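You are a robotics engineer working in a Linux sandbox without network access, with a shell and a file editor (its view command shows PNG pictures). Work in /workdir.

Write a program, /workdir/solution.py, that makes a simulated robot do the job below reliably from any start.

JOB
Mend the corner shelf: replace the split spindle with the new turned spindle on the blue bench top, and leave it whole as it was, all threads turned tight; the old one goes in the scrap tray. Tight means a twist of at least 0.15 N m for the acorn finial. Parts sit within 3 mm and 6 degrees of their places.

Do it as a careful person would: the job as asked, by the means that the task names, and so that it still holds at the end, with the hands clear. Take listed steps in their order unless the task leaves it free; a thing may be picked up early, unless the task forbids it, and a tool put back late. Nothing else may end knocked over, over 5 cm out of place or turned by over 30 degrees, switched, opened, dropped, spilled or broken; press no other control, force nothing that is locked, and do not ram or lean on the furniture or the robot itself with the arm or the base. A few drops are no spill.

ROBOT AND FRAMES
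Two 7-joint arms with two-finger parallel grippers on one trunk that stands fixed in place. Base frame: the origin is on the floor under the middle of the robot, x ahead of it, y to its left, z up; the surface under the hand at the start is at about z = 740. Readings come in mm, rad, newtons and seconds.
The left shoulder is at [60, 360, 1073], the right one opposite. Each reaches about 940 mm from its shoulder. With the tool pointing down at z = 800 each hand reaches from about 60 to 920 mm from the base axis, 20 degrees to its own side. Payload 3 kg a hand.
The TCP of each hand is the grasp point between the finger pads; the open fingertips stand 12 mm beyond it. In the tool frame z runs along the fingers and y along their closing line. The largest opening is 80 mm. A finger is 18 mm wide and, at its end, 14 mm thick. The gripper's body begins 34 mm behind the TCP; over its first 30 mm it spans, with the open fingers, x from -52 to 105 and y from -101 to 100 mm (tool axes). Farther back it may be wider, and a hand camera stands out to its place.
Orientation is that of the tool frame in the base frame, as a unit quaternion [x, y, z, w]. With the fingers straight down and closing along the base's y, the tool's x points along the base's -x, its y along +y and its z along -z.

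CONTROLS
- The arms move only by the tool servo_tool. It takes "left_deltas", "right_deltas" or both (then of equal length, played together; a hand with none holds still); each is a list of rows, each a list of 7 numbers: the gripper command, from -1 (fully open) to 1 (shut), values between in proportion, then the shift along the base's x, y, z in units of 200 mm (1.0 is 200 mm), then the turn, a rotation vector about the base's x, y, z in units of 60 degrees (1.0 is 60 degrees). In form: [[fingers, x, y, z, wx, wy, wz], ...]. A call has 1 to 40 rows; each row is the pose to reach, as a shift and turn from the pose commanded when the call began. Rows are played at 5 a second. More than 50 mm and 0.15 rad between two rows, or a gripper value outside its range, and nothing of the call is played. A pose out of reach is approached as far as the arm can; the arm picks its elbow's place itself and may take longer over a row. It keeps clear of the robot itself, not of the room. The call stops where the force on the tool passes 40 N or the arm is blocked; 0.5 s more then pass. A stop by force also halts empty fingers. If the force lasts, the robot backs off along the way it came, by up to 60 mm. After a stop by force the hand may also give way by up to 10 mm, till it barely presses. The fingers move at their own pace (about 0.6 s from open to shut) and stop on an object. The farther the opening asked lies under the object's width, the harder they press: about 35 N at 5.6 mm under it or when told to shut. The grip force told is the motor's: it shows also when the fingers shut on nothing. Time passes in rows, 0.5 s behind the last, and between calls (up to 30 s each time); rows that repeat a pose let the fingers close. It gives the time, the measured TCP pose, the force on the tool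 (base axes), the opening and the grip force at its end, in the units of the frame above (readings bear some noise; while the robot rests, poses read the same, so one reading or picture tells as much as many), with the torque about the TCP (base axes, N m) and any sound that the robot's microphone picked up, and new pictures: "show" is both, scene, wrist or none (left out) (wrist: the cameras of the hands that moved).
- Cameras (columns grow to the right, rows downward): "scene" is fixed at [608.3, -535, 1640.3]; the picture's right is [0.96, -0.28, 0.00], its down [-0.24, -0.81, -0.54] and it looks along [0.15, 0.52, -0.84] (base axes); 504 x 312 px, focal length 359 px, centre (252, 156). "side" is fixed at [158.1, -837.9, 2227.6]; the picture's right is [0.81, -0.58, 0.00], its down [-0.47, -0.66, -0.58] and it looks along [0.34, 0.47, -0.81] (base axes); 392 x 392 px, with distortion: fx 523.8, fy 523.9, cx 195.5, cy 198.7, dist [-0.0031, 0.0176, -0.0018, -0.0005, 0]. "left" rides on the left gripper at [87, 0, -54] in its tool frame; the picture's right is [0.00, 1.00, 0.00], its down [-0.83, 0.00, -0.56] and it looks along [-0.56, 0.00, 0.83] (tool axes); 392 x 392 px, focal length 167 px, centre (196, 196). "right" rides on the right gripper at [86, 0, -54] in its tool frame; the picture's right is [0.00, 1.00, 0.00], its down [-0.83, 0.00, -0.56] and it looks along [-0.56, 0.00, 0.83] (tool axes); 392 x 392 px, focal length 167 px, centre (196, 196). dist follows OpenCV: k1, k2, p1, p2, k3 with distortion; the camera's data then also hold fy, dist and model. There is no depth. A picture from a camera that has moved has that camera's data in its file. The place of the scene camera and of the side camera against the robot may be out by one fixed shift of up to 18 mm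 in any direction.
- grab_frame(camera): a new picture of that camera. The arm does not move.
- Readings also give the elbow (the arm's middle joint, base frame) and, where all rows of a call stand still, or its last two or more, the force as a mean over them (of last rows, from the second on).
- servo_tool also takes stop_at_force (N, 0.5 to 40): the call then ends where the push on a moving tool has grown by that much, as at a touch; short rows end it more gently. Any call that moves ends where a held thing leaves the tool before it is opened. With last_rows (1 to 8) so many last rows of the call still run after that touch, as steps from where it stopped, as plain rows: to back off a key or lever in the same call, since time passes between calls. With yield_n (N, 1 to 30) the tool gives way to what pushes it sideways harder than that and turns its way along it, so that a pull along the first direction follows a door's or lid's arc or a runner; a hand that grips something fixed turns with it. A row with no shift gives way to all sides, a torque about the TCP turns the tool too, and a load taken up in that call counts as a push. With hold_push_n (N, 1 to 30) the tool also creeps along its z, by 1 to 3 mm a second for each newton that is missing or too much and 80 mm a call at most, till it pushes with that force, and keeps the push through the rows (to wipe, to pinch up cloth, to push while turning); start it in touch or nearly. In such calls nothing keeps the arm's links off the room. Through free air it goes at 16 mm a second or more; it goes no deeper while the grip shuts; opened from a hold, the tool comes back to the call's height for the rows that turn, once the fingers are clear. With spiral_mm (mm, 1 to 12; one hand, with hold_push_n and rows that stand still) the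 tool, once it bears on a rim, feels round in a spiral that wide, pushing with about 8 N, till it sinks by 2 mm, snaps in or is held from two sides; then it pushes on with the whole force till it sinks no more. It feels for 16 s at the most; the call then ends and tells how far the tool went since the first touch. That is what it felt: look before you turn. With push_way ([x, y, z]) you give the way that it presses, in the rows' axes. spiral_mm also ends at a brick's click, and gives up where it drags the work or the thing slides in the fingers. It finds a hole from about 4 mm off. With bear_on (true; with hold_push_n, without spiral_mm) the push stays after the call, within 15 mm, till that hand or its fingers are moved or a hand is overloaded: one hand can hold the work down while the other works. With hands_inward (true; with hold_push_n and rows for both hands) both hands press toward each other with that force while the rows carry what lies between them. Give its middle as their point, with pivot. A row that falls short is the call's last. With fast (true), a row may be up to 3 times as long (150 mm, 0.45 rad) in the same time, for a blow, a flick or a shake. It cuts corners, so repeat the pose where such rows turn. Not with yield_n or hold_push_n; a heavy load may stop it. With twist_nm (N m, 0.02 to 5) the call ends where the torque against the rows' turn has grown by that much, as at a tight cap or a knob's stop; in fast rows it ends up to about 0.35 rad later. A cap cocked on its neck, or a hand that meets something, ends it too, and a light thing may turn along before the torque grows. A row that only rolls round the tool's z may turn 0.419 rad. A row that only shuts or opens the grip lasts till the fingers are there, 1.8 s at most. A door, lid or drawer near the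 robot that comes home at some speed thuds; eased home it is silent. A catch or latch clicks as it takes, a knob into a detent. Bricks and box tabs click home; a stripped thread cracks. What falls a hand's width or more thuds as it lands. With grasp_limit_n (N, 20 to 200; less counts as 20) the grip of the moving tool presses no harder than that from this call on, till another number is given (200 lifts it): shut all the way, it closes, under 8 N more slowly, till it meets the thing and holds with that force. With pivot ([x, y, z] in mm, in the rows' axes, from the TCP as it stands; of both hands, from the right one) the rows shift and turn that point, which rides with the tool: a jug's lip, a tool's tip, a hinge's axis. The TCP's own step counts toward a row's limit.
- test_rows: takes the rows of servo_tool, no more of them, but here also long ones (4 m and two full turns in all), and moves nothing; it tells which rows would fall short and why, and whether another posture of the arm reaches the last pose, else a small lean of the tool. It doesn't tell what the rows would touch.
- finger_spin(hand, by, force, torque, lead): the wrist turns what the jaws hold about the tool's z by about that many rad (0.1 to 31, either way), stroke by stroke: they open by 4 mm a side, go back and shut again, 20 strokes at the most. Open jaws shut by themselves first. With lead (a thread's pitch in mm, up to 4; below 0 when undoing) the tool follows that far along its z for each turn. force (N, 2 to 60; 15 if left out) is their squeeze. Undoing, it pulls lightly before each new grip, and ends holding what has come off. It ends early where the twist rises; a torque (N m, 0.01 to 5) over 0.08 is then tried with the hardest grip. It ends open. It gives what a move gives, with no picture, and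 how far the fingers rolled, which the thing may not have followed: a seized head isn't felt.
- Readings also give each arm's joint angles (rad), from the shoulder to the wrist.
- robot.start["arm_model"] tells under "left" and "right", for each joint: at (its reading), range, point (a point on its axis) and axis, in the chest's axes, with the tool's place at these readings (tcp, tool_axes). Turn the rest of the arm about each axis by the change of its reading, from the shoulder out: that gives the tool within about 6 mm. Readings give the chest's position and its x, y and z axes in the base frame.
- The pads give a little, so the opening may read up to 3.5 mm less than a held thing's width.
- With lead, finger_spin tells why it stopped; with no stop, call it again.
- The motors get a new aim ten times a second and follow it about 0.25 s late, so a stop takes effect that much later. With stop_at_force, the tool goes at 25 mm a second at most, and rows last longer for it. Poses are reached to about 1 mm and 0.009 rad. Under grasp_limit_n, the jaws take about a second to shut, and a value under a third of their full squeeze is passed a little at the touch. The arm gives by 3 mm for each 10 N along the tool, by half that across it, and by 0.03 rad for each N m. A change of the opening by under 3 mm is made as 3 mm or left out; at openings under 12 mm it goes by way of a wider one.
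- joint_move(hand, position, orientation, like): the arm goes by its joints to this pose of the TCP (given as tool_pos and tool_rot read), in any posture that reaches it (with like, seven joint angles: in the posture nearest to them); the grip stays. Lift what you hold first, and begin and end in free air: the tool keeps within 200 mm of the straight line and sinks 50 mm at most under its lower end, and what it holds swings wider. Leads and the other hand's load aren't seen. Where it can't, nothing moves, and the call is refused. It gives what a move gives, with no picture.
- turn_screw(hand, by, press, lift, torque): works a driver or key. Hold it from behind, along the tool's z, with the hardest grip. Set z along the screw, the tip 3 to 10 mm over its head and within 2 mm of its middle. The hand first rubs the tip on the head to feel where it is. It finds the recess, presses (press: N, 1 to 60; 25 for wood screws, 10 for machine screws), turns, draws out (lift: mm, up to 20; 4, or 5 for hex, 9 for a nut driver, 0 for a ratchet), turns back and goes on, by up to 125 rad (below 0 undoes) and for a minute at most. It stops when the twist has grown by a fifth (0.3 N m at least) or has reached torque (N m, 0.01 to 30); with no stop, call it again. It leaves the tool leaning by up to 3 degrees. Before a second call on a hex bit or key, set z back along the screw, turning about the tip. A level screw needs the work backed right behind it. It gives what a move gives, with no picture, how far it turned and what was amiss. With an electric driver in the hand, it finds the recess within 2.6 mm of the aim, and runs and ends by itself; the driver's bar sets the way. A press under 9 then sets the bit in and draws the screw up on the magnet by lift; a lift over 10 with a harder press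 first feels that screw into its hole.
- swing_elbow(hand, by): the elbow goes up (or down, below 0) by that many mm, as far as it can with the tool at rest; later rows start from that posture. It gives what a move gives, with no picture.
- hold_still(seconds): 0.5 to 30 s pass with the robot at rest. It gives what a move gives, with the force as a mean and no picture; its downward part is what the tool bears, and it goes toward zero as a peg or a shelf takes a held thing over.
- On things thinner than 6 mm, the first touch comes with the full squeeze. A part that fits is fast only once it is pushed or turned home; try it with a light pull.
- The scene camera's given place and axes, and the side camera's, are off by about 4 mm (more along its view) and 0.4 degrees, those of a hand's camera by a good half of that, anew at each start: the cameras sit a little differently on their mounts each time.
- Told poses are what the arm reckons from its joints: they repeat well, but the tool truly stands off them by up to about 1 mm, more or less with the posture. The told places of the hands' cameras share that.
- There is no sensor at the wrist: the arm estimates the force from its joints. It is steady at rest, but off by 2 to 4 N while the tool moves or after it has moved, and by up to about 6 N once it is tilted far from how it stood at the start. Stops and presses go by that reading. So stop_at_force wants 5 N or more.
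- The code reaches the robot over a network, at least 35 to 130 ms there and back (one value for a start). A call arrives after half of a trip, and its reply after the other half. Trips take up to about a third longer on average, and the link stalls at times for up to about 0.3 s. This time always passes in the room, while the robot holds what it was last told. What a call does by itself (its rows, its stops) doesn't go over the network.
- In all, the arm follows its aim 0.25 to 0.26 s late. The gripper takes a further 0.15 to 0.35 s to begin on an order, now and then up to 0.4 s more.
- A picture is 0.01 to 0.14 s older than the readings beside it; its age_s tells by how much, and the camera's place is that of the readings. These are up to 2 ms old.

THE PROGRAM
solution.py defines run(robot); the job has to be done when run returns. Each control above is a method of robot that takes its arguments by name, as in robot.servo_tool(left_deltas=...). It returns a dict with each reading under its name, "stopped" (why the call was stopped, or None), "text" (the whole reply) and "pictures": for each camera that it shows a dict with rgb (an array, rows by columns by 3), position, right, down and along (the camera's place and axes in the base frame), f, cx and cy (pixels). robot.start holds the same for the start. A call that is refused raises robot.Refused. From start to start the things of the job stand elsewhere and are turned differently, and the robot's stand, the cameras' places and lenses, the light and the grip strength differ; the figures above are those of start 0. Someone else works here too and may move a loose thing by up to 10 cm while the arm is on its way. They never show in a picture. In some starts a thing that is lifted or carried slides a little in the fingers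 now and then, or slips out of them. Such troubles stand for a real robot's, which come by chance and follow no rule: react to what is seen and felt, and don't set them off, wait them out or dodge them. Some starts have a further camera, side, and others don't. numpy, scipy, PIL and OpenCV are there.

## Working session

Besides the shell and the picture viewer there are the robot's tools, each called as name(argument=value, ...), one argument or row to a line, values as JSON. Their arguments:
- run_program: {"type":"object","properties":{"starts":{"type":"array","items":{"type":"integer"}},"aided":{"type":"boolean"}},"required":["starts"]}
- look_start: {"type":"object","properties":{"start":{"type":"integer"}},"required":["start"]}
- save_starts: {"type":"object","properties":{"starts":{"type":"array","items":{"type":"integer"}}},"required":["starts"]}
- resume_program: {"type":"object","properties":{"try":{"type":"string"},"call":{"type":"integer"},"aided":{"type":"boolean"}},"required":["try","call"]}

Start 0 reads:
clock: 0.0
left_tool_pos: [594.6, 124.8, 1070.9]
left_tool_rot: [0.0, 1.0, 0.0, 0.0]
left_ft_force: [0.0, 0.0, 0.0]
left_wrist_torque: [0.0, 0.0, 0.0]
left_grip_width: 79.9
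left_gripper_force: 0.1
left_joint angles: [0.339, 0.108, 0.08, 1.932, -0.01, 1.101, 0.421]
left_elbow: [167.2, 315.0, 1378.0]
right_tool_pos: [540.8, -289.6, 1104.8]
right_tool_rot: [0.0, 1.0, 0.0, 0.0]
right_ft_force: [0.0, 0.0, 0.0]
right_wrist_torque: [0.0, 0.0, 0.0]
right_grip_width: 79.9
right_gripper_force: 0.0
right_joint angles: [0.059, -0.209, 0.08, 2.217, 0.019, 1.134, 0.131]
right_elbow: [74.0, -353.0, 1398.9]
chest position: [-0.2, -0.0, 1072.8]
chest axes: [[1.0, 0.0, 0.0], [0.0, 1.0, 0.0], [0.0, 0.0, 1.0]]
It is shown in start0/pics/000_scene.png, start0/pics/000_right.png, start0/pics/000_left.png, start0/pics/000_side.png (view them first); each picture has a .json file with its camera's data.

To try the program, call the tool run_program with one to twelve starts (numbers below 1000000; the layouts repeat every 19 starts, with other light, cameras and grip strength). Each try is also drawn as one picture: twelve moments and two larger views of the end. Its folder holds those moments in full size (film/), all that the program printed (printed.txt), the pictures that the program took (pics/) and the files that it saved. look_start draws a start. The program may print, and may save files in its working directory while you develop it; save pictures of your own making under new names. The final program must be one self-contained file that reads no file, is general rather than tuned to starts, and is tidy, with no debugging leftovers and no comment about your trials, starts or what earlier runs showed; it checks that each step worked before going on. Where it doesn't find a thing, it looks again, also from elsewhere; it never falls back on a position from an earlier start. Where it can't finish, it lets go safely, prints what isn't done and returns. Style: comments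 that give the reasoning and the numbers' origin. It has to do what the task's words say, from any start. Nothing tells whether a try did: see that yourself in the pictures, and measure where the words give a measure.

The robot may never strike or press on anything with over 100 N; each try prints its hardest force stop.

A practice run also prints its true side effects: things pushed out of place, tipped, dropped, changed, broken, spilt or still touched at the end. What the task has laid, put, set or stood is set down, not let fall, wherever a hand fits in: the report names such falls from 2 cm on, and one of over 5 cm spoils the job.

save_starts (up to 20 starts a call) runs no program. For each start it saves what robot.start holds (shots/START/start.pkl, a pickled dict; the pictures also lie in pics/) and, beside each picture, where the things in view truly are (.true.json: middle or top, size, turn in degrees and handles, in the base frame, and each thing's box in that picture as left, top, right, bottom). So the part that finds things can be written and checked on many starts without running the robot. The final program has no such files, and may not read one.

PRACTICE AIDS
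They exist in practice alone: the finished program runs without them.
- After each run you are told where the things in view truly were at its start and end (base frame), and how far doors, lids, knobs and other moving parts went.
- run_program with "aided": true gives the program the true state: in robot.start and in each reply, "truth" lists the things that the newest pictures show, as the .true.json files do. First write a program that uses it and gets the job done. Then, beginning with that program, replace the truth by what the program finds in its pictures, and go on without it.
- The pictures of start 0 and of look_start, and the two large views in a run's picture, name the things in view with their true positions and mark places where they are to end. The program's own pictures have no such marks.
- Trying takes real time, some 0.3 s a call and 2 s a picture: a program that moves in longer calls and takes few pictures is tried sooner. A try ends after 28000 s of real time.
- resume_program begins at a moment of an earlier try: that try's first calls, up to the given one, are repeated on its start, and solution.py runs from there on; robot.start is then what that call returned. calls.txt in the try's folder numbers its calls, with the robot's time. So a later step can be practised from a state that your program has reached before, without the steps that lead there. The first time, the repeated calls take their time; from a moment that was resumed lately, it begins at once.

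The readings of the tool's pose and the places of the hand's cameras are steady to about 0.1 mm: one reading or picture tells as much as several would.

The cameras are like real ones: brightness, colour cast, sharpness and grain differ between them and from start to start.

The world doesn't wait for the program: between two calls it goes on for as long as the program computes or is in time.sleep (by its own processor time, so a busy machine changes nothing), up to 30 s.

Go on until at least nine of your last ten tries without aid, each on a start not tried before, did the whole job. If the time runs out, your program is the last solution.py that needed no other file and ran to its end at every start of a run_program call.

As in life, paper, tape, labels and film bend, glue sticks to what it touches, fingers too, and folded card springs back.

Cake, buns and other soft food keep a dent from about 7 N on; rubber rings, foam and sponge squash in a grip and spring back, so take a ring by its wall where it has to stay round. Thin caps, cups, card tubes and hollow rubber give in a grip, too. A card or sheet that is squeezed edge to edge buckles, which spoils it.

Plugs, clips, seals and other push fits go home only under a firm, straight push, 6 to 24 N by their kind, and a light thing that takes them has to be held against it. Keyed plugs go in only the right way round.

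```bash
cd /workdir && ls -laR . | head -50 && cat start0/pics/*.json; nproc; free -g; python3 -V
```

```text
.:
total 16
drwxr-xr-x  4 agent agent 4096 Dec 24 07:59 .
drwxr-xr-x 22 root  root  4096 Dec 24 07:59 ..
drwxr-xr-x  2 agent agent 4096 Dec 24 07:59 pics
drwxr-xr-x  3 agent agent 4096 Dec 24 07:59 start0

./pics:
total 8
drwxr-xr-x 2 agent agent 4096 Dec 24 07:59 .
drwxr-xr-x 4 agent agent 4096 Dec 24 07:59 ..

./start0:
total 12
drwxr-xr-x 3 agent agent 4096 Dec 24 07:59 .
drwxr-xr-x 4 agent agent 4096 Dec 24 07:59 ..
drwxr-xr-x 2 agent agent 4096 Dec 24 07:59 pics

./start0/pics:
total 924
drwxr-xr-x 2 agent agent   4096 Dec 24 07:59 .
drwxr-xr-x 3 agent agent   4096 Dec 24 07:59 ..
-rw-r--r-- 1 agent agent    193 Jan  1  1970 000_left.json
-rw-r--r-- 1 agent agent 193270 Jan  1  1970 000_left.png
-rw-r--r-- 1 agent agent    196 Jan  1  1970 000_right.json
-rw-r--r-- 1 agent agent 217273 Jan  1  1970 000_right.png
-rw-r--r-- 1 agent agent    196 Jan  1  1970 000_scene.json
-rw-r--r-- 1 agent agent 242317 Jan  1  1970 000_scene.png
-rw-r--r-- 1 agent agent    277 Jan  1  1970 000_side.json
-rw-r--r-- 1 agent agent 257946 Jan  1  1970 000_side.png
{"position": [507.1, 123.9, 1124.6], "right": [0.0013, 1.0, -0.0006], "down": [0.8272, -0.0007, 0.562], "along": [0.562, -0.0012, -0.8272], "f": 166.9, "cx": 196.0, "cy": 196.0, "age_s": 0.103}{"position": [455.6, -289.6, 1158.7], "right": [0.0006, 1.0, -0.0002], "down": [0.8271, -0.0004, 0.5622], "along": [0.5622, -0.0004, -0.8271], "f": 166.9, "cx": 196.0, "cy": 196.0, "age_s": 0.104}{"position": [608.3, -535.0, 1640.3], "right": [0.9601, -0.2796, 0.0], "down": [-0.2357, -0.8094, -0.5379], "along": [0.1504, 0.5164, -0.843], "f": 358.7, "cx": 252.0, "cy": 156.0, "age_s": 0.121}{"position": [158.1, -837.9, 2227.6], "right":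 [0.8121, -0.5836, 0.0], "down": [-0.4739, -0.6595, -0.5835], "along": [0.3405, 0.4738, -0.8121], "f": 523.8, "cx": 195.5, "cy": 198.7, "fy": 523.9, "dist": [-0.0031, 0.0176, -0.0018, -0.0005, 0], "model": "radial", "age_s": 0.104}2
               total        used        free      shared  buff/cache   available
Mem:               3           0           3           0           0           3
Swap:              0           0           0
Python 3.13.15
```

View /workdir/start0/pics/000_scene.png

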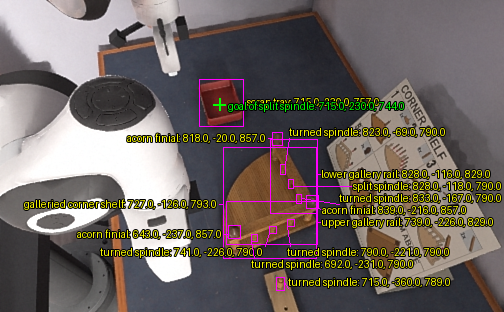

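View /workdir/start0/pics/000_right.png

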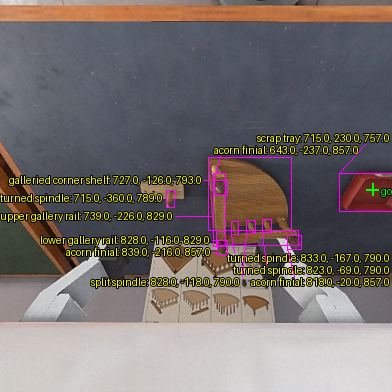

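View /workdir/start0/pics/000_left.png

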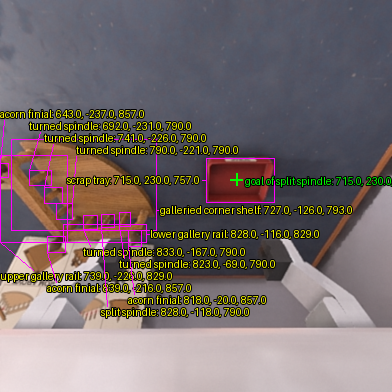

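View /workdir/start0/pics/000_side.png

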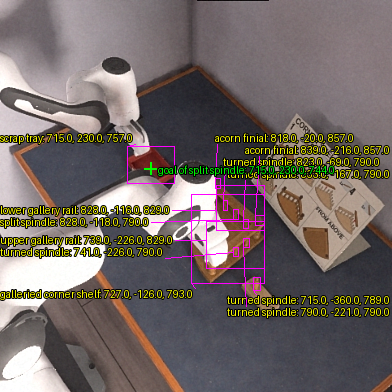

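save_starts(
  starts=[0,1,2,3,4,5,6,7,8,9,10,11,12,13,14,15,16,17,18],
)

```text
shots/0: start.pkl, pics/000_scene.true.json, pics/000_right.true.json, pics/000_left.true.json, pics/000_side.true.json
shots/1: start.pkl, pics/000_scene.true.json, pics/000_right.true.json, pics/000_left.true.json, pics/000_side.true.json
shots/2: start.pkl, pics/000_scene.true.json, pics/000_right.true.json, pics/000_left.true.json, pics/000_side.true.json
shots/3: start.pkl, pics/000_scene.true.json, pics/000_right.true.json, pics/000_left.true.json, pics/000_side.true.json
shots/4: start.pkl, pics/000_scene.true.json, pics/000_right.true.json, pics/000_left.true.json, pics/000_side.true.json
shots/5: start.pkl, pics/000_scene.true.json, pics/000_right.true.json, pics/000_left.true.json, pics/000_side.true.json
shots/6: start.pkl, pics/000_scene.true.json, pics/000_right.true.json, pics/000_left.true.json, pics/000_side.true.json
shots/7: start.pkl, pics/000_scene.true.json, pics/000_right.true.json, pics/000_left.true.json, pics/000_side.true.json
shots/8: start.pkl, pics/000_scene.true.json, pics/000_right.true.json, pics/000_left.true.json, pics/000_side.true.json
shots/9: start.pkl, pics/000_scene.true.json, pics/000_right.true.json, pics/000_left.true.json, pics/000_side.true.json
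shots/10: start.pkl, pics/000_scene.true.json, pics/000_right.true.json, pics/000_left.true.json, pics/000_side.true.json
shots/11: start.pkl, pics/000_scene.true.json, pics/000_right.true.json, pics/000_left.true.json, pics/000_side.true.json
shots/12: start.pkl, pics/000_scene.true.json, pics/000_right.true.json, pics/000_left.true.json, pics/000_side.true.json
shots/13: start.pkl, pics/000_scene.true.json, pics/000_right.true.json, pics/000_left.true.json, pics/000_side.true.json
shots/14: start.pkl, pics/000_scene.true.json, pics/000_right.true.json, pics/000_left.true.json, pics/000_side.true.json
shots/15: start.pkl, pics/000_scene.true.json, pics/000_right.true.json, pics/000_left.true.json, pics/000_side.true.json
shots/16: start.pkl, pics/000_scene.true.json, pics/000_right.true.json, pics/000_left.true.json, pics/000_side.true.json
shots/17: start.pkl, pics/000_scene.true.json, pics/000_right.true.json, pics/000_left.true.json, pics/000_side.true.json
shots/18: start.pkl, pics/000_scene.true.json, pics/000_right.true.json, pics/000_left.true.json, pics/000_side.true.json
```

```bash
cd /workdir && ls shots/0 shots/0/pics; cat shots/0/pics/000_scene.true.json; echo; python3 -c "
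import pickle
s=pickle.load(open('shots/0/start.pkl','rb'))
for k,v in s.items():
    if k=='pictures':
        for c,p in v.items(): print(c,{a:(b.shape if a=='rgb' else b) for a,b in p.items()})
    else: print(k,repr(v))
"; pip list 2>/dev/null
```

```text
shots/0:
pics
start.pkl

shots/0/pics:
000_left.json
000_left.png
000_left.true.json
000_right.json
000_right.png
000_right.true.json
000_scene.json
000_scene.png
000_scene.true.json
000_side.json
000_side.png
000_side.true.json
{"time_s": 0.0, "things": [{"name": "galleried corner shelf", "centre": [727.0, -126.0, 793.0], "size": [238.0, 238.0, 105.0], "yaw": 96.0, "tilt": 0, "foot_top_z": [740.0, 845.0], "box": [223, 147, 316, 258]}, {"name": "turned spindle", "centre": [833.0, -167.0, 790.0], "size": [15.0, 15.0, 76.0], "yaw": 96.0, "tilt": 0, "foot_top_z": [752.0, 828.0], "box": [296, 194, 301, 203]}, {"name": "turned spindle", "centre": [715.0, -360.0, 789.0], "size": [15.0, 15.0, 76.0], "yaw": -90.0, "tilt": 0, "foot_top_z": [751.0, 827.0], "box": [276, 277, 284, 290]}, {"name": "turned spindle", "centre": [823.0, -69.0, 790.0], "size": [15.0, 15.0, 76.0], "yaw": 96.0, "tilt": 0, "foot_top_z": [752.0, 828.0], "box": [280, 164, 285, 174]}, {"name": "turned spindle", "centre": [790.0, -221.0, 790.0], "size": [15.0, 15.0, 76.0], "yaw": 96.0, "tilt": 0, "foot_top_z": [752.0, 828.0], "box": [287, 219, 294, 226]}, {"name": "turned spindle", "centre": [741.0, -226.0, 790.0], "size": [15.0, 15.0, 76.0], "yaw": 96.0, "tilt": 0, "foot_top_z": [752.0, 828.0], "box": [269, 226, 276, 233]}, {"name": "turned spindle", "centre": [692.0, -231.0, 790.0], "size": [15.0, 15.0, 76.0], "yaw": 96.0, "tilt": 0, "foot_top_z": [752.0, 828.0], "box": [251, 234, 257, 241]}, {"name": "lower gallery rail", "centre": [828.0, -116.0, 829.0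], "size": [225.0, 24.0, 18.0], "yaw": 96.0, "tilt": 0, "foot_top_z": [820.0, 838.0], "box": [270, 139, 317, 213]}, {"name": "upper gallery rail", "centre": [739.0, -226.0, 829.0], "size": [225.0, 24.0, 18.0], "yaw": -174.0, "tilt": 0, "foot_top_z": [820.0, 838.0], "box": [226, 201, 317, 244]}, {"name": "acorn finial", "centre": [839.0, -216.0, 857.0], "size": [26.0, 26.0, 38.0], "yaw": 96.0, "tilt": 0, "foot_top_z": [838.0, 876.0], "box": [306, 195, 318, 208]}, {"name": "acorn finial", "centre": [818.0, -20.0, 857.0], "size": [26.0, 26.0, 38.0], "yaw": 96.0, "tilt": 0, "foot_top_z": [838.0, 876.0], "box": [272, 132, 282, 145]}, {"name": "acorn finial", "centre": [643.0, -237.0, 857.0], "size": [26.0, 26.0, 38.0], "yaw": 96.0, "tilt": 0, "foot_top_z": [838.0, 876.0], "box": [228, 225, 240, 238]}, {"name": "split spindle", "centre": [828.0, -118.0, 790.0], "size": [15.0, 15.0, 76.0], "yaw": 96.0, "tilt": 0, "foot_top_z": [752.0, 828.0], "box": [288, 179, 293, 188]}, {"name": "scrap tray", "top": [715.0, 230.0, 744.0], "size": [144.0, 104.0], "yaw": -90.0}, {"name": "scrap tray", "centre": [715.0, 230.0, 757.0], "size": [150.0, 110.0, 35.0], "yaw": -90.0, "tilt": 0, "foot_top_z": [740.0, 775.0], "box": [199, 79, 243, 126]}]}
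stopped None
text 'clock: 0.0\nleft_tool_pos: [594.6, 124.8, 1070.9]\nleft_tool_rot: [0.0, 1.0, 0.0, 0.0]\nleft_ft_force: [0.0, 0.0, 0.0]\nleft_wrist_torque: [0.0, 0.0, 0.0]\nleft_grip_width: 79.9\nleft_gripper_force: 0.1\nleft_joint angles: [0.339, 0.108, 0.08, 1.932, -0.01, 1.101, 0.421]\nleft_elbow: [167.2, 315.0, 1378.0]\nright_tool_pos: [540.8, -289.6, 1104.8]\nright_tool_rot: [0.0, 1.0, 0.0, 0.0]\nright_ft_force: [0.0, 0.0, 0.0]\nright_wrist_torque: [0.0, 0.0, 0.0]\nright_grip_width: 79.9\nright_gripper_force: 0.0\nright_joint angles: [0.059, -0.209, 0.08, 2.217, 0.019, 1.134, 0.131]\nright_elbow: [74.0, -353.0, 1398.9]\nchest position: [-0.2, -0.0, 1072.8]\nchest axes: [[1.0, 0.0, 0.0], [0.0, 1.0, 0.0], [0.0, 0.0, 1.0]]'
clock 0.0
left_tool_pos [594.6, 124.8, 1070.9]
left_tool_rot [0.0, 1.0, 0.0, 0.0]
left_ft_force [0.0, 0.0, 0.0]
left_wrist_torque [0.0, 0.0, 0.0]
left_grip_width 79.9
left_gripper_force 0.1
left_joint angles [0.339, 0.108, 0.08, 1.932, -0.01, 1.101, 0.421]
left_elbow [167.2, 315.0, 1378.0]
right_tool_pos [540.8, -289.6, 1104.8]
right_tool_rot [0.0, 1.0, 0.0, 0.0]
right_ft_force [0.0, 0.0, 0.0]
right_wrist_torque [0.0, 0.0, 0.0]
right_grip_width 79.9
right_gripper_force 0.0
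right_joint angles [0.059, -0.209, 0.08, 2.217, 0.019, 1.134, 0.131]
right_elbow [74.0, -353.0, 1398.9]
chest position [-0.2, -0.0, 1072.8]
chest axes [[1.0, 0.0, 0.0], [0.0, 1.0, 0.0], [0.0, 0.0, 1.0]]
scene {'position': array([ 608.3, -535. , 1640.3]), 'right': array([ 0.9601, -0.2796,  0.    ]), 'down': array([-0.2357, -0.8094, -0.5379]), 'along': array([ 0.1504,  0.5164, -0.843 ]), 'f': 358.7, 'cx': 252.0, 'cy': 156.0, 'age_s': 0.121, 'rgb': (312, 504, 3)}
right {'position': array([ 455.6, -289.6, 1158.7]), 'right': array([ 6.e-04,  1.e+00, -2.e-04]), 'down': array([ 8.271e-01, -4.000e-04,  5.622e-01]), 'along': array([ 5.622e-01, -4.000e-04, -8.271e-01]), 'f': 166.9, 'cx': 196.0, 'cy': 196.0, 'age_s': 0.104, 'rgb': (392, 392, 3)}
left {'position': array([ 507.1,  123.9, 1124.6]), 'right': array([ 1.3e-03,  1.0e+00, -6.0e-04]), 'down': array([ 8.272e-01, -7.000e-04,  5.620e-01]), 'along': array([ 0.562 , -0.0012, -0.8272]), 'f': 166.9, 'cx': 196.0, 'cy': 196.0, 'age_s': 0.103, 'rgb': (392, 392, 3)}
side {'position': array([ 158.1, -837.9, 2227.6]), 'right': array([ 0.8121, -0.5836,  0.    ]), 'down': array([-0.4739, -0.6595, -0.5835]), 'along': array([ 0.3405,  0.4738, -0.8121]), 'f': 523.8, 'cx': 195.5, 'cy': 198.7, 'fy': 523.9, 'dist': array([-0.0031,  0.0176, -0.0018, -0.0005,  0.    ]), 'model': 'radial', 'age_s': 0.104, 'rgb': (392, 392, 3)}
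arm_model {'left': {'at': [0.33807, 0.10873, 0.07959, 1.93225, -0.0096, 1.10078, 0.42115], 'range': [[-2.86234, 2.86234], [-1.72788, 1.72788], [-2.86234, 2.86234], [0.10472, 3.03687], [-2.86234, 2.86234], [-0.57596, 3.12414], [-3.64774, 2.07694]], 'point': [[60.0, 360.0, 0.0], [60.0, 360.0, 0.0], [92.4, 348.6, 314.1], [167.3, 315.3, 305.2], [514.1, 160.7, 204.9], [514.1, 160.7, 204.9], [594.5, 124.7, 97.9]], 'axis': [[0.0, 0.0, -1.0], [0.3317, 0.9434, 0.0], [-0.1024, 0.036, -0.9941], [0.4051, 0.9142, -0.0086], [-0.8136, 0.3648, 0.4527], [0.4091, 0.9125, -0.0001], [-0.0001, 0.0001, 1.0]], 'slides': [False, False, False, False, False, False, False], 'tcp': [594.5, 124.7, -2.1], 'tool_axes': [[-1.0, 0.0004, -0.0001], [0.0004, 1.0, -0.0001], [0.0001, -0.0001, -1.0]]}, 'right': {'at': [0.06021, -0.21014, 0.08011, 2.21622, 0.01868, 1.13499, 0.13038], 'range': [[-2.86234, 2.86234], [-1.72788, 1.72788], [-2.86234, 2.86234], [0.10472, 3.03687], [-2.86234, 2.86234], [-0.57596, 3.12414], [-3.64774, 2.07694]], 'point': [[60.0, -360.0, 0.0], [60.0, -360.0, 0.0], [-5.8, -364.0, 309.0], [74.1, -352.5, 326.2], [453.5, -301.1, 238.9], [453.5, -301.1, 238.9], [540.8, -289.6, 131.9]], 'axis': [[0.0, 0.0, 1.0], [-0.0601, 0.9982, 0.0], [-0.2083, -0.0125, 0.978], [-0.138, 0.9903, -0.0167], [0.8988, 0.1182, -0.4222], [-0.1302, 0.9915, 0.0002], [0.0, 0.0002, -1.0]], 'slides': [False, False, False, False, False, False, False], 'tcp': [540.8, -289.6, 31.9], 'tool_axes': [[-1.0, -0.0002, 0.0001], [-0.0002, 1.0, 0.0002], [0.0, 0.0002, -1.0]]}}
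```

```bash
cd /workdir && cat > truth.py <<'E'
import json,glob,sys
def truth(s):
    out=[]
    for f in glob.glob(f'shots/{s}/pics/*.true.json'):
        for t in json.load(open(f))['things']:
            t=dict(t); t.pop('box',None)
            if t not in out: out.append(t)
    return out
if __name__=='__main__':
    import pickle
    for s in sys.argv[1:]:
        st=pickle.load(open(f'shots/{s}/start.pkl','rb'))
        print('==',s,st['left_tool_pos'],st['right_tool_pos'],st['chest position'],st['pictures']['scene']['position'],list(st['pictures']))
        for t in sorted(truth(s),key=lambda t:t['name']):
            print('   ',t['name'],t.get('centre',t.get('top')),t['size'],t['yaw'],t.get('tilt'),t.get('foot_top_z'))
E
python3 truth.py 0 1 2 3 4 5 6 7 8
```

```text
== 0 [594.6, 124.8, 1070.9] [540.8, -289.6, 1104.8] [-0.2, -0.0, 1072.8] [ 608.3 -535.  1640.3] ['scene', 'right', 'left', 'side']
    acorn finial [839.0, -216.0, 857.0] [26.0, 26.0, 38.0] 96.0 0 [838.0, 876.0]
    acorn finial [818.0, -20.0, 857.0] [26.0, 26.0, 38.0] 96.0 0 [838.0, 876.0]
    acorn finial [643.0, -237.0, 857.0] [26.0, 26.0, 38.0] 96.0 0 [838.0, 876.0]
    galleried corner shelf [727.0, -126.0, 793.0] [238.0, 238.0, 105.0] 96.0 0 [740.0, 845.0]
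    lower gallery rail [828.0, -116.0, 829.0] [225.0, 24.0, 18.0] 96.0 0 [820.0, 838.0]
    scrap tray [715.0, 230.0, 744.0] [144.0, 104.0] -90.0 None None
    scrap tray [715.0, 230.0, 757.0] [150.0, 110.0, 35.0] -90.0 0 [740.0, 775.0]
    split spindle [828.0, -118.0, 790.0] [15.0, 15.0, 76.0] 96.0 0 [752.0, 828.0]
    turned spindle [833.0, -167.0, 790.0] [15.0, 15.0, 76.0] 96.0 0 [752.0, 828.0]
    turned spindle [715.0, -360.0, 789.0] [15.0, 15.0, 76.0] -90.0 0 [751.0, 827.0]
    turned spindle [823.0, -69.0, 790.0] [15.0, 15.0, 76.0] 96.0 0 [752.0, 828.0]
    turned spindle [790.0, -221.0, 790.0] [15.0, 15.0, 76.0] 96.0 0 [752.0, 828.0]
    turned spindle [741.0, -226.0, 790.0] [15.0, 15.0, 76.0] 96.0 0 [752.0, 828.0]
    turned spindle [692.0, -231.0, 790.0] [15.0, 15.0, 76.0] 96.0 0 [752.0, 828.0]
    upper gallery rail [739.0, -226.0, 829.0] [225.0, 24.0, 18.0] -174.0 0 [820.0, 838.0]
== 1 [529.0, 198.6, 1089.4] [496.0, -295.7, 1126.5] [-0.0, 0.0, 1073.0] [ 154.5 -537.6 1417.1] ['scene', 'right', 'left', 'side']
    acorn finial [692.0, -154.0, 857.0] [26.0, 26.0, 38.0] 111.0 0 [838.0, 876.0]
    acorn finial [620.0, 30.0, 857.0] [26.0, 26.0, 38.0] 111.0 0 [838.0, 876.0]
    acorn finial [508.0, -225.0, 857.0] [26.0, 26.0, 38.0] 111.0 0 [838.0, 876.0]
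    galleried corner shelf [561.0, -96.0, 793.0] [238.0, 238.0, 105.0] 111.0 0 [740.0, 845.0]
    lower gallery rail [656.0, -60.0, 829.0] [225.0, 24.0, 18.0] 111.0 0 [820.0, 838.0]
    scrap tray [615.0, 230.0, 744.0] [144.0, 104.0] -90.0 None None
    scrap tray [615.0, 230.0, 757.0] [150.0, 110.0, 35.0] -90.0 0 [740.0, 775.0]
    split spindle [656.0, -62.0, 790.0] [15.0, 15.0, 76.0] 111.0 0 [752.0, 828.0]
    turned spindle [674.0, -108.0, 790.0] [15.0, 15.0, 76.0] 111.0 0 [752.0, 828.0]
    turned spindle [615.0, -360.0, 789.0] [15.0, 15.0, 76.0] -90.0 0 [751.0, 827.0]
    turned spindle [638.0, -16.0, 790.0] [15.0, 15.0, 76.0] 111.0 0 [752.0, 828.0]
    turned spindle [646.0, -172.0, 790.0] [15.0, 15.0, 76.0] 111.0 0 [752.0, 828.0]
    turned spindle [600.0, -190.0, 790.0] [15.0, 15.0, 76.0] 111.0 0 [752.0, 828.0]
    turned spindle [554.0, -207.0, 790.0] [15.0, 15.0, 76.0] 111.0 0 [752.0, 828.0]
    upper gallery rail [598.0, -190.0, 829.0] [225.0, 24.0, 18.0] -159.0 0 [820.0, 838.0]
== 2 [564.2, 256.4, 1048.2] [518.1, -182.5, 1115.7] [-0.0, 0.1, 1072.9] [ 480.3 -530.1 1502.1] ['scene', 'right', 'left', 'side']
    acorn finial [769.0, 27.0, 857.0] [26.0, 26.0, 38.0] -176.0 0 [838.0, 876.0]
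    acorn finial [573.0, 14.0, 857.0] [26.0, 26.0, 38.0] -176.0 0 [838.0, 876.0]
    acorn finial [782.0, -170.0, 857.0] [26.0, 26.0, 38.0] -176.0 0 [838.0, 876.0]
    galleried corner shelf [675.0, -81.0, 793.0] [238.0, 238.0, 105.0] -176.0 0 [740.0, 845.0]
    lower gallery rail [669.0, 20.0, 829.0] [225.0, 24.0, 18.0] -176.0 0 [820.0, 838.0]
    scrap tray [620.0, 154.0, 744.0] [144.0, 104.0] -20.0 None None
    scrap tray [620.0, 154.0, 757.0] [150.0, 110.0, 35.0] -20.0 0 [740.0, 775.0]
    split spindle [671.0, 20.0, 790.0] [15.0, 15.0, 76.0] -176.0 0 [752.0, 828.0]
    turned spindle [720.0, 23.0, 790.0] [15.0, 15.0, 76.0] -176.0 0 [752.0, 828.0]
    turned spindle [615.0, -260.0, 789.0] [15.0, 15.0, 76.0] -90.0 0 [751.0, 827.0]
    turned spindle [622.0, 17.0, 790.0] [15.0, 15.0, 76.0] -176.0 0 [752.0, 828.0]
    turned spindle [773.0, -22.0, 790.0] [15.0, 15.0, 76.0] -176.0 0 [752.0, 828.0]
    turned spindle [776.0, -72.0, 790.0] [15.0, 15.0, 76.0] -176.0 0 [752.0, 828.0]
    turned spindle [779.0, -121.0, 790.0] [15.0, 15.0, 76.0] -176.0 0 [752.0, 828.0]
    upper gallery rail [776.0, -74.0, 829.0] [225.0, 24.0, 18.0] -86.0 0 [820.0, 838.0]
== 3 [492.7, 303.9, 1116.1] [404.6, -65.4, 1073.9] [0.0, -0.1, 1072.9] [ 223.9 -511.1 1486.4] ['scene', 'right', 'left', 'side']
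    acorn finial [593.0, 78.0, 857.0] [26.0, 26.0, 38.0] 163.0 0 [838.0, 876.0]
    acorn finial [405.0, 136.0, 857.0] [26.0, 26.0, 38.0] 163.0 0 [838.0, 876.0]
    acorn finial [535.0, -111.0, 857.0] [26.0, 26.0, 38.0] 163.0 0 [838.0, 876.0]
    galleried corner shelf [466.0, 11.0, 793.0] [238.0, 238.0, 105.0] 163.0 0 [740.0, 845.0]
    lower gallery rail [497.0, 107.0, 829.0] [225.0, 24.0, 18.0] 163.0 0 [820.0, 838.0]
    scrap tray [615.0, 330.0, 744.0] [144.0, 104.0] -90.0 None None
    scrap tray [615.0, 330.0, 757.0] [150.0, 110.0, 35.0] -90.0 0 [740.0, 775.0]
    split spindle [499.0, 107.0, 790.0] [15.0, 15.0, 76.0] 163.0 0 [752.0, 828.0]
    turned spindle [546.0, 92.0, 790.0] [15.0, 15.0, 76.0] 163.0 0 [752.0, 828.0]
    turned spindle [615.0, -260.0, 789.0] [15.0, 15.0, 76.0] -90.0 0 [751.0, 827.0]
    turned spindle [452.0, 121.0, 790.0] [15.0, 15.0, 76.0] 163.0 0 [752.0, 828.0]
    turned spindle [578.0, 31.0, 790.0] [15.0, 15.0, 76.0] 163.0 0 [752.0, 828.0]
    turned spindle [564.0, -16.0, 790.0] [15.0, 15.0, 76.0] 163.0 0 [752.0, 828.0]
    turned spindle [549.0, -64.0, 790.0] [15.0, 15.0, 76.0] 163.0 0 [752.0, 828.0]
    upper gallery rail [563.0, -18.0, 829.0] [225.0, 24.0, 18.0] -107.0 0 [820.0, 838.0]
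== 4 [509.6, 103.8, 1078.9] [453.2, -289.0, 1025.4] [0.0, 0.2, 1073.1] [ 424.5 -539.8 1499.3] ['scene', 'right', 'left', 'side']
    acorn finial [778.0, -201.0, 857.0] [26.0, 26.0, 38.0] 105.0 0 [838.0, 876.0]
    acorn finial [727.0, -10.0, 857.0] [26.0, 26.0, 38.0] 105.0 0 [838.0, 876.0]
    acorn finial [588.0, -252.0, 857.0] [26.0, 26.0, 38.0] 105.0 0 [838.0, 876.0]
    galleried corner shelf [654.0, -129.0, 793.0] [238.0, 238.0, 105.0] 105.0 0 [740.0, 845.0]
    lower gallery rail [752.0, -104.0, 829.0] [225.0, 24.0, 18.0] 105.0 0 [820.0, 838.0]
    scrap tray [665.0, 280.0, 744.0] [144.0, 104.0] -90.0 None None
    scrap tray [665.0, 280.0, 757.0] [150.0, 110.0, 35.0] -90.0 0 [740.0, 775.0]
    split spindle [753.0, -105.0, 790.0] [15.0, 15.0, 76.0] 105.0 0 [752.0, 828.0]
    turned spindle [766.0, -153.0, 790.0] [15.0, 15.0, 76.0] 105.0 0 [752.0, 828.0]
    turned spindle [665.0, -310.0, 789.0] [15.0, 15.0, 76.0] -90.0 0 [751.0, 827.0]
    turned spindle [740.0, -58.0, 790.0] [15.0, 15.0, 76.0] 105.0 0 [752.0, 828.0]
    turned spindle [731.0, -213.0, 790.0] [15.0, 15.0, 76.0] 105.0 0 [752.0, 828.0]
    turned spindle [683.0, -226.0, 790.0] [15.0, 15.0, 76.0] 105.0 0 [752.0, 828.0]
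    turned spindle [636.0, -239.0, 790.0] [15.0, 15.0, 76.0] 105.0 0 [752.0, 828.0]
    upper gallery rail [681.0, -227.0, 829.0] [225.0, 24.0, 18.0] -165.0 0 [820.0, 838.0]
== 5 [637.2, 253.1, 1123.5] [512.8, -215.5, 1029.2] [-0.0, 0.0, 1073.1] [ 793.1 -592.6 1532.9] ['scene', 'right', 'left', 'side']
    acorn finial [746.0, -50.0, 857.0] [26.0, 26.0, 38.0] 162.0 0 [838.0, 876.0]
    acorn finial [558.0, 11.0, 857.0] [26.0, 26.0, 38.0] 162.0 0 [838.0, 876.0]
    acorn finial [685.0, -237.0, 857.0] [26.0, 26.0, 38.0] 162.0 0 [838.0, 876.0]
    galleried corner shelf [618.0, -115.0, 793.0] [238.0, 238.0, 105.0] 162.0 0 [740.0, 845.0]
    lower gallery rail [650.0, -19.0, 829.0] [225.0, 24.0, 18.0] 162.0 0 [820.0, 838.0]
    scrap tray [615.0, 230.0, 744.0] [144.0, 104.0] -90.0 None None
    scrap tray [615.0, 230.0, 757.0] [150.0, 110.0, 35.0] -90.0 0 [740.0, 775.0]
    shelf leaflet [888.0, -193.0, 873.0] [420.0, 193.0, 265.0] -89.0 0 [740.0, 1005.0]
    split spindle [652.0, -19.0, 790.0] [15.0, 15.0, 76.0] 162.0 0 [752.0, 828.0]
    turned spindle [699.0, -35.0, 790.0] [15.0, 15.0, 76.0] 162.0 0 [752.0, 828.0]
    turned spindle [615.0, -360.0, 789.0] [15.0, 15.0, 76.0] -90.0 0 [751.0, 827.0]
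    turned spindle [605.0, -4.0, 790.0] [15.0, 15.0, 76.0] 162.0 0 [752.0, 828.0]
    turned spindle [731.0, -97.0, 790.0] [15.0, 15.0, 76.0] 162.0 0 [752.0, 828.0]
    turned spindle [715.0, -143.0, 790.0] [15.0, 15.0, 76.0] 162.0 0 [752.0, 828.0]
    turned spindle [700.0, -190.0, 790.0] [15.0, 15.0, 76.0] 162.0 0 [752.0, 828.0]
    upper gallery rail [715.0, -145.0, 829.0] [225.0, 24.0, 18.0] -108.0 0 [820.0, 838.0]
== 6 [644.7, 125.8, 1092.6] [503.7, -223.4, 1043.1] [0.0, -0.0, 1072.9] [ 270.2 -663.3 1376.8] ['scene', 'right', 'left', 'side']
    acorn finial [725.0, -50.0, 857.0] [26.0, 26.0, 38.0] -176.0 0 [838.0, 876.0]
    acorn finial [529.0, -64.0, 857.0] [26.0, 26.0, 38.0] -176.0 0 [838.0, 876.0]
    acorn finial [739.0, -247.0, 857.0] [26.0, 26.0, 38.0] -176.0 0 [838.0, 876.0]
    galleried corner shelf [632.0, -158.0, 793.0] [238.0, 238.0, 105.0] -176.0 0 [740.0, 845.0]
    lower gallery rail [625.0, -57.0, 829.0] [225.0, 24.0, 18.0] -176.0 0 [820.0, 838.0]
    scrap tray [630.0, 94.0, 744.0] [144.0, 104.0] -151.0 None None
    scrap tray [630.0, 94.0, 757.0] [150.0, 110.0, 35.0] -151.0 0 [740.0, 775.0]
    split spindle [627.0, -57.0, 790.0] [15.0, 15.0, 76.0] -176.0 0 [752.0, 828.0]
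    turned spindle [676.0, -54.0, 790.0] [15.0, 15.0, 76.0] -176.0 0 [752.0, 828.0]
    turned spindle [615.0, -310.0, 789.0] [15.0, 15.0, 76.0] -90.0 0 [751.0, 827.0]
    turned spindle [578.0, -61.0, 790.0] [15.0, 15.0, 76.0] -176.0 0 [752.0, 828.0]
    turned spindle [729.0, -100.0, 790.0] [15.0, 15.0, 76.0] -176.0 0 [752.0, 828.0]
    turned spindle [732.0, -149.0, 790.0] [15.0, 15.0, 76.0] -176.0 0 [752.0, 828.0]
    turned spindle [736.0, -198.0, 790.0] [15.0, 15.0, 76.0] -176.0 0 [752.0, 828.0]
    upper gallery rail [732.0, -151.0, 829.0] [225.0, 24.0, 18.0] -86.0 0 [820.0, 838.0]
== 7 [475.1, 244.8, 1090.4] [603.3, -286.8, 1036.7] [0.1, -0.1, 1073.0] [ 970.7  359.2 1553.7] ['scene', 'right', 'left', 'side']
    acorn finial [594.0, -69.0, 857.0] [26.0, 26.0, 38.0] 104.0 0 [838.0, 876.0]
    acorn finial [546.0, 122.0, 857.0] [26.0, 26.0, 38.0] 104.0 0 [838.0, 876.0]
    acorn finial [403.0, -118.0, 857.0] [26.0, 26.0, 38.0] 104.0 0 [838.0, 876.0]
    galleried corner shelf [471.0, 4.0, 793.0] [238.0, 238.0, 105.0] 104.0 0 [740.0, 845.0]
    lower gallery rail [569.0, 28.0, 829.0] [225.0, 24.0, 18.0] 104.0 0 [820.0, 838.0]
    scrap tray [761.0, 138.0, 744.0] [144.0, 104.0] -93.0 None None
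    split spindle [570.0, 26.0, 790.0] [15.0, 15.0, 76.0] 104.0 0 [752.0, 828.0]
    turned spindle [582.0, -22.0, 790.0] [15.0, 15.0, 76.0] 104.0 0 [752.0, 828.0]
    turned spindle [615.0, -260.0, 789.0] [15.0, 15.0, 76.0] -90.0 0 [751.0, 827.0]
    turned spindle [558.0, 74.0, 790.0] [15.0, 15.0, 76.0] 104.0 0 [752.0, 828.0]
    turned spindle [546.0, -81.0, 790.0] [15.0, 15.0, 76.0] 104.0 0 [752.0, 828.0]
    turned spindle [499.0, -94.0, 790.0] [15.0, 15.0, 76.0] 104.0 0 [752.0, 828.0]
    turned spindle [451.0, -106.0, 790.0] [15.0, 15.0, 76.0] 104.0 0 [752.0, 828.0]
    upper gallery rail [497.0, -94.0, 829.0] [225.0, 24.0, 18.0] -166.0 0 [820.0, 838.0]
== 8 [491.3, 260.9, 1108.6] [604.2, -213.0, 1048.9] [0.0, -0.1, 1073.0] [ 402.9 -763.4 1242.2] ['scene', 'right', 'left', 'side']
    acorn finial [641.0, -40.0, 857.0] [26.0, 26.0, 38.0] 142.0 0 [838.0, 876.0]
    acorn finial [486.0, 81.0, 857.0] [26.0, 26.0, 38.0] 142.0 0 [838.0, 876.0]
    acorn finial [519.0, -195.0, 857.0] [26.0, 26.0, 38.0] 142.0 0 [838.0, 876.0]
    galleried corner shelf [499.0, -57.0, 793.0] [238.0, 238.0, 105.0] 142.0 0 [740.0, 845.0]
    lower gallery rail [562.0, 22.0, 829.0] [225.0, 24.0, 18.0] 142.0 0 [820.0, 838.0]
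    scrap tray [615.0, 280.0, 744.0] [144.0, 104.0] -90.0 None None
    scrap tray [615.0, 280.0, 757.0] [150.0, 110.0, 35.0] -90.0 0 [740.0, 775.0]
    shelf leaflet [925.0, -129.0, 873.0] [420.0, 193.0, 265.0] -94.0 0 [740.0, 1005.0]
    split spindle [563.0, 21.0, 790.0] [15.0, 15.0, 76.0] 142.0 0 [752.0, 828.0]
    turned spindle [602.0, -10.0, 790.0] [15.0, 15.0, 76.0] 142.0 0 [752.0, 828.0]
    turned spindle [615.0, -310.0, 789.0] [15.0, 15.0, 76.0] -90.0 0 [751.0, 827.0]
    turned spindle [525.0, 51.0, 790.0] [15.0, 15.0, 76.0] 142.0 0 [752.0, 828.0]
    turned spindle [610.0, -79.0, 790.0] [15.0, 15.0, 76.0] 142.0 0 [752.0, 828.0]
    turned spindle [580.0, -118.0, 790.0] [15.0, 15.0, 76.0] 142.0 0 [752.0, 828.0]
    turned spindle [549.0, -157.0, 790.0] [15.0, 15.0, 76.0] 142.0 0 [752.0, 828.0]
    upper gallery rail [579.0, -119.0, 829.0] [225.0, 24.0, 18.0] -128.0 0 [820.0, 838.0]
```

```bash
cd /workdir && python3 -c "
from PIL import Image
W=Image.new('RGB',(504*4,312*5))
for i in range(19):
    W.paste(Image.open(f'shots/{i}/pics/000_scene.png'),((i%4)*504,(i//4)*312))
W.save('pics/all_scene.png')
"
```

```text
(no output)
```

View /workdir/pics/all_scene.png

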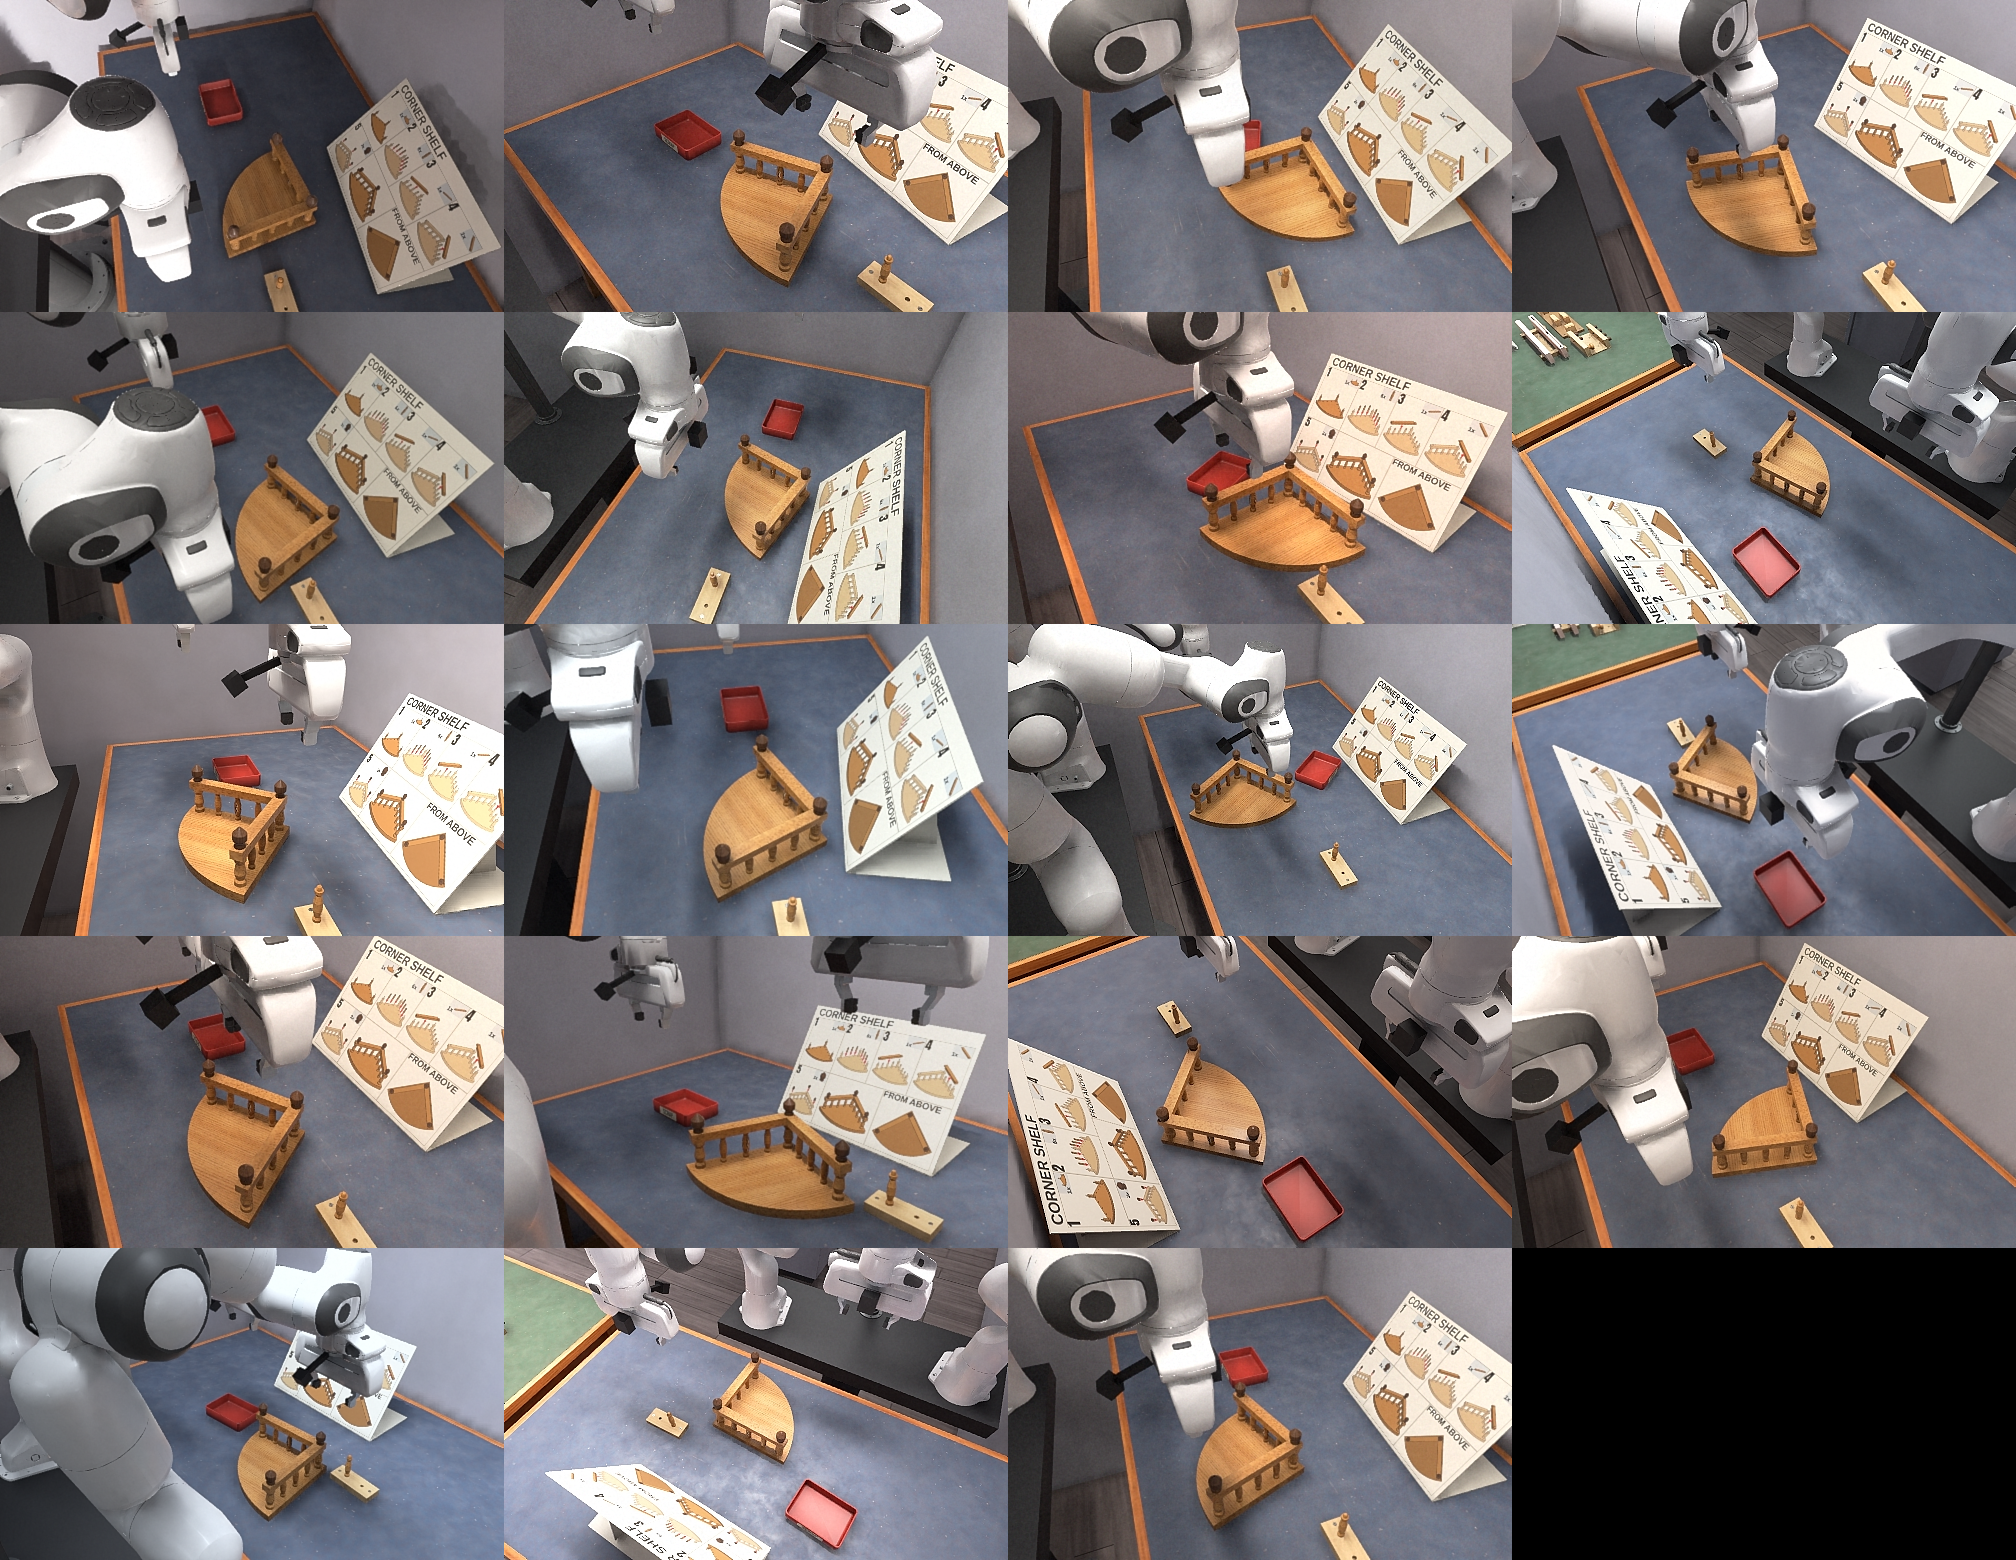

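```bash
cd /workdir && cat > summ.py <<'E'
from truth import truth
import numpy as np,pickle,sys
for s in map(int,sys.argv[1:]):
    T=truth(s)
    st=pickle.load(open(f'shots/{s}/start.pkl','rb'))
    g=lambda n:[t for t in T if t['name']==n]
    sh=g('galleried corner shelf')[0]
    a=np.radians(sh['yaw']);R=np.array([[np.cos(a),np.sin(a)],[-np.sin(a),np.cos(a)]])
    loc=lambda t:np.round(R@(np.array(t['centre'][:2])-sh['centre'][:2]))
    new=[t for t in g('turned spindle') if t['centre'][2]<790]
    tr=[t for t in g('scrap tray')][0]
    lf=g('shelf leaflet')
    print(s,sh['centre'][:2],sh['yaw'],sh['size'][0],'split',[loc(t) for t in g('split spindle')],'low',loc(g('lower gallery rail')[0]),'new',[(t['centre'],t['yaw']) for t in new],'tray',tr.get('top',tr.get('centre'))[:2],tr['yaw'],[(t['centre'][:2],t['yaw']) for t in lf],len(st['pictures']),set(t['name'] for t in T)-{'galleried corner shelf','turned spindle','split spindle','scrap tray','shelf leaflet','acorn finial','lower gallery rail','upper gallery rail'})
E
python3 summ.py $(seq 0 18)
python3 -c "
from PIL import Image
a=Image.open('shots/13/pics/000_scene.png').crop((170,50,490,300)).resize((1280,1000),Image.LANCZOS);a.save('pics/z13.png')
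a=Image.open('shots/6/pics/000_scene.png').crop((170,30,504,312)).resize((1336,1128),Image.LANCZOS);a.save('pics/z6.png')
"
```

```text
0 [727.0, -126.0] 96.0 238.0 split [array([  -3., -101.])] low [  -1. -101.] new [([715.0, -360.0, 789.0], -90.0)] tray [715.0, 230.0] -90.0 [] 4 set()
1 [561.0, -96.0] 111.0 238.0 split [array([  -2., -101.])] low [  -0. -102.] new [([615.0, -360.0, 789.0], -90.0)] tray [615.0, 230.0] -90.0 [] 4 set()
2 [675.0, -81.0] -176.0 238.0 split [array([  -3., -101.])] low [  -1. -101.] new [([615.0, -260.0, 789.0], -90.0)] tray [620.0, 154.0] -20.0 [] 4 set()
3 [466.0, 11.0] 163.0 238.0 split [array([  -3., -101.])] low [  -2. -101.] new [([615.0, -260.0, 789.0], -90.0)] tray [615.0, 330.0] -90.0 [] 4 set()
4 [654.0, -129.0] 105.0 238.0 split [array([  -2., -102.])] low [  -1. -101.] new [([665.0, -310.0, 789.0], -90.0)] tray [665.0, 280.0] -90.0 [] 4 set()
5 [618.0, -115.0] 162.0 238.0 split [array([  -3., -102.])] low [  -1. -101.] new [([615.0, -360.0, 789.0], -90.0)] tray [615.0, 230.0] -90.0 [([888.0, -193.0], -89.0)] 4 set()
6 [632.0, -158.0] -176.0 238.0 split [array([  -2., -101.])] low [  -0. -101.] new [([615.0, -310.0, 789.0], -90.0)] tray [630.0, 94.0] -151.0 [] 4 set()
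7 [471.0, 4.0] 104.0 238.0 split [array([  -3., -101.])] low [  -0. -101.] new [([615.0, -260.0, 789.0], -90.0)] tray [761.0, 138.0] -93.0 [] 4 set()
8 [499.0, -57.0] 142.0 238.0 split [array([  -2., -101.])] low [  -1. -101.] new [([615.0, -310.0, 789.0], -90.0)] tray [615.0, 280.0] -90.0 [([925.0, -129.0], -94.0)] 4 set()
9 [564.0, -148.0] 112.0 238.0 split [array([  -1., -102.])] low [   1. -102.] new [([615.0, -360.0, 789.0], -90.0)] tray [615.0, 230.0] -90.0 [([883.0, -99.0], -104.0)] 4 set()
10 [506.0, -24.0] -147.0 238.0 split [array([  -2., -101.])] low [  -0. -101.] new [([665.0, -310.0, 789.0], -90.0)] tray [809.0, 50.0] 36.0 [] 4 set()
11 [571.0, -192.0] 125.0 238.0 split [array([  -2., -101.])] low [  -1. -101.] new [([615.0, -410.0, 789.0], -90.0)] tray [615.0, 180.0] -90.0 [([870.0, -75.0], -88.0)] 4 set()
12 [494.0, -142.0] 127.0 238.0 split [array([  -1., -102.])] low [  -0. -101.] new [([615.0, -360.0, 789.0], -90.0)] tray [615.0, 230.0] -90.0 [] 4 set()
13 [510.0, -259.0] 158.0 238.0 split [array([  -3., -102.])] low [  -1. -102.] new [([615.0, -460.0, 789.0], -90.0)] tray [615.0, 130.0] -90.0 [] 4 set()
14 [639.0, 49.0] 134.0 238.0 split [array([  -2., -102.])] low [  -0. -101.] new [([615.0, -260.0, 789.0], -90.0)] tray [615.0, 330.0] -90.0 [] 4 set()
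15 [709.0, -65.0] 69.0 238.0 split [array([  -3., -101.])] low [  -1. -101.] new [([665.0, -310.0, 789.0], -90.0)] tray [665.0, 280.0] -90.0 [] 4 set()
16 [467.0, -102.0] 98.0 238.0 split [array([  -1., -101.])] low [  -0. -101.] new [([615.0, -260.0, 789.0], -90.0)] tray [562.0, 165.0] 99.0 [([888.0, 16.0], -89.0)] 4 set()
17 [443.0, -137.0] 87.0 238.0 split [array([  -3., -101.])] low [  -1. -101.] new [([615.0, -360.0, 789.0], -90.0)] tray [648.0, 118.0] 83.0 [] 4 set()
18 [572.0, -107.0] 107.0 238.0 split [array([  -2., -102.])] low [   0. -102.] new [([715.0, -360.0, 789.0], -90.0)] tray [715.0, 230.0] -90.0 [] 4 set()
```

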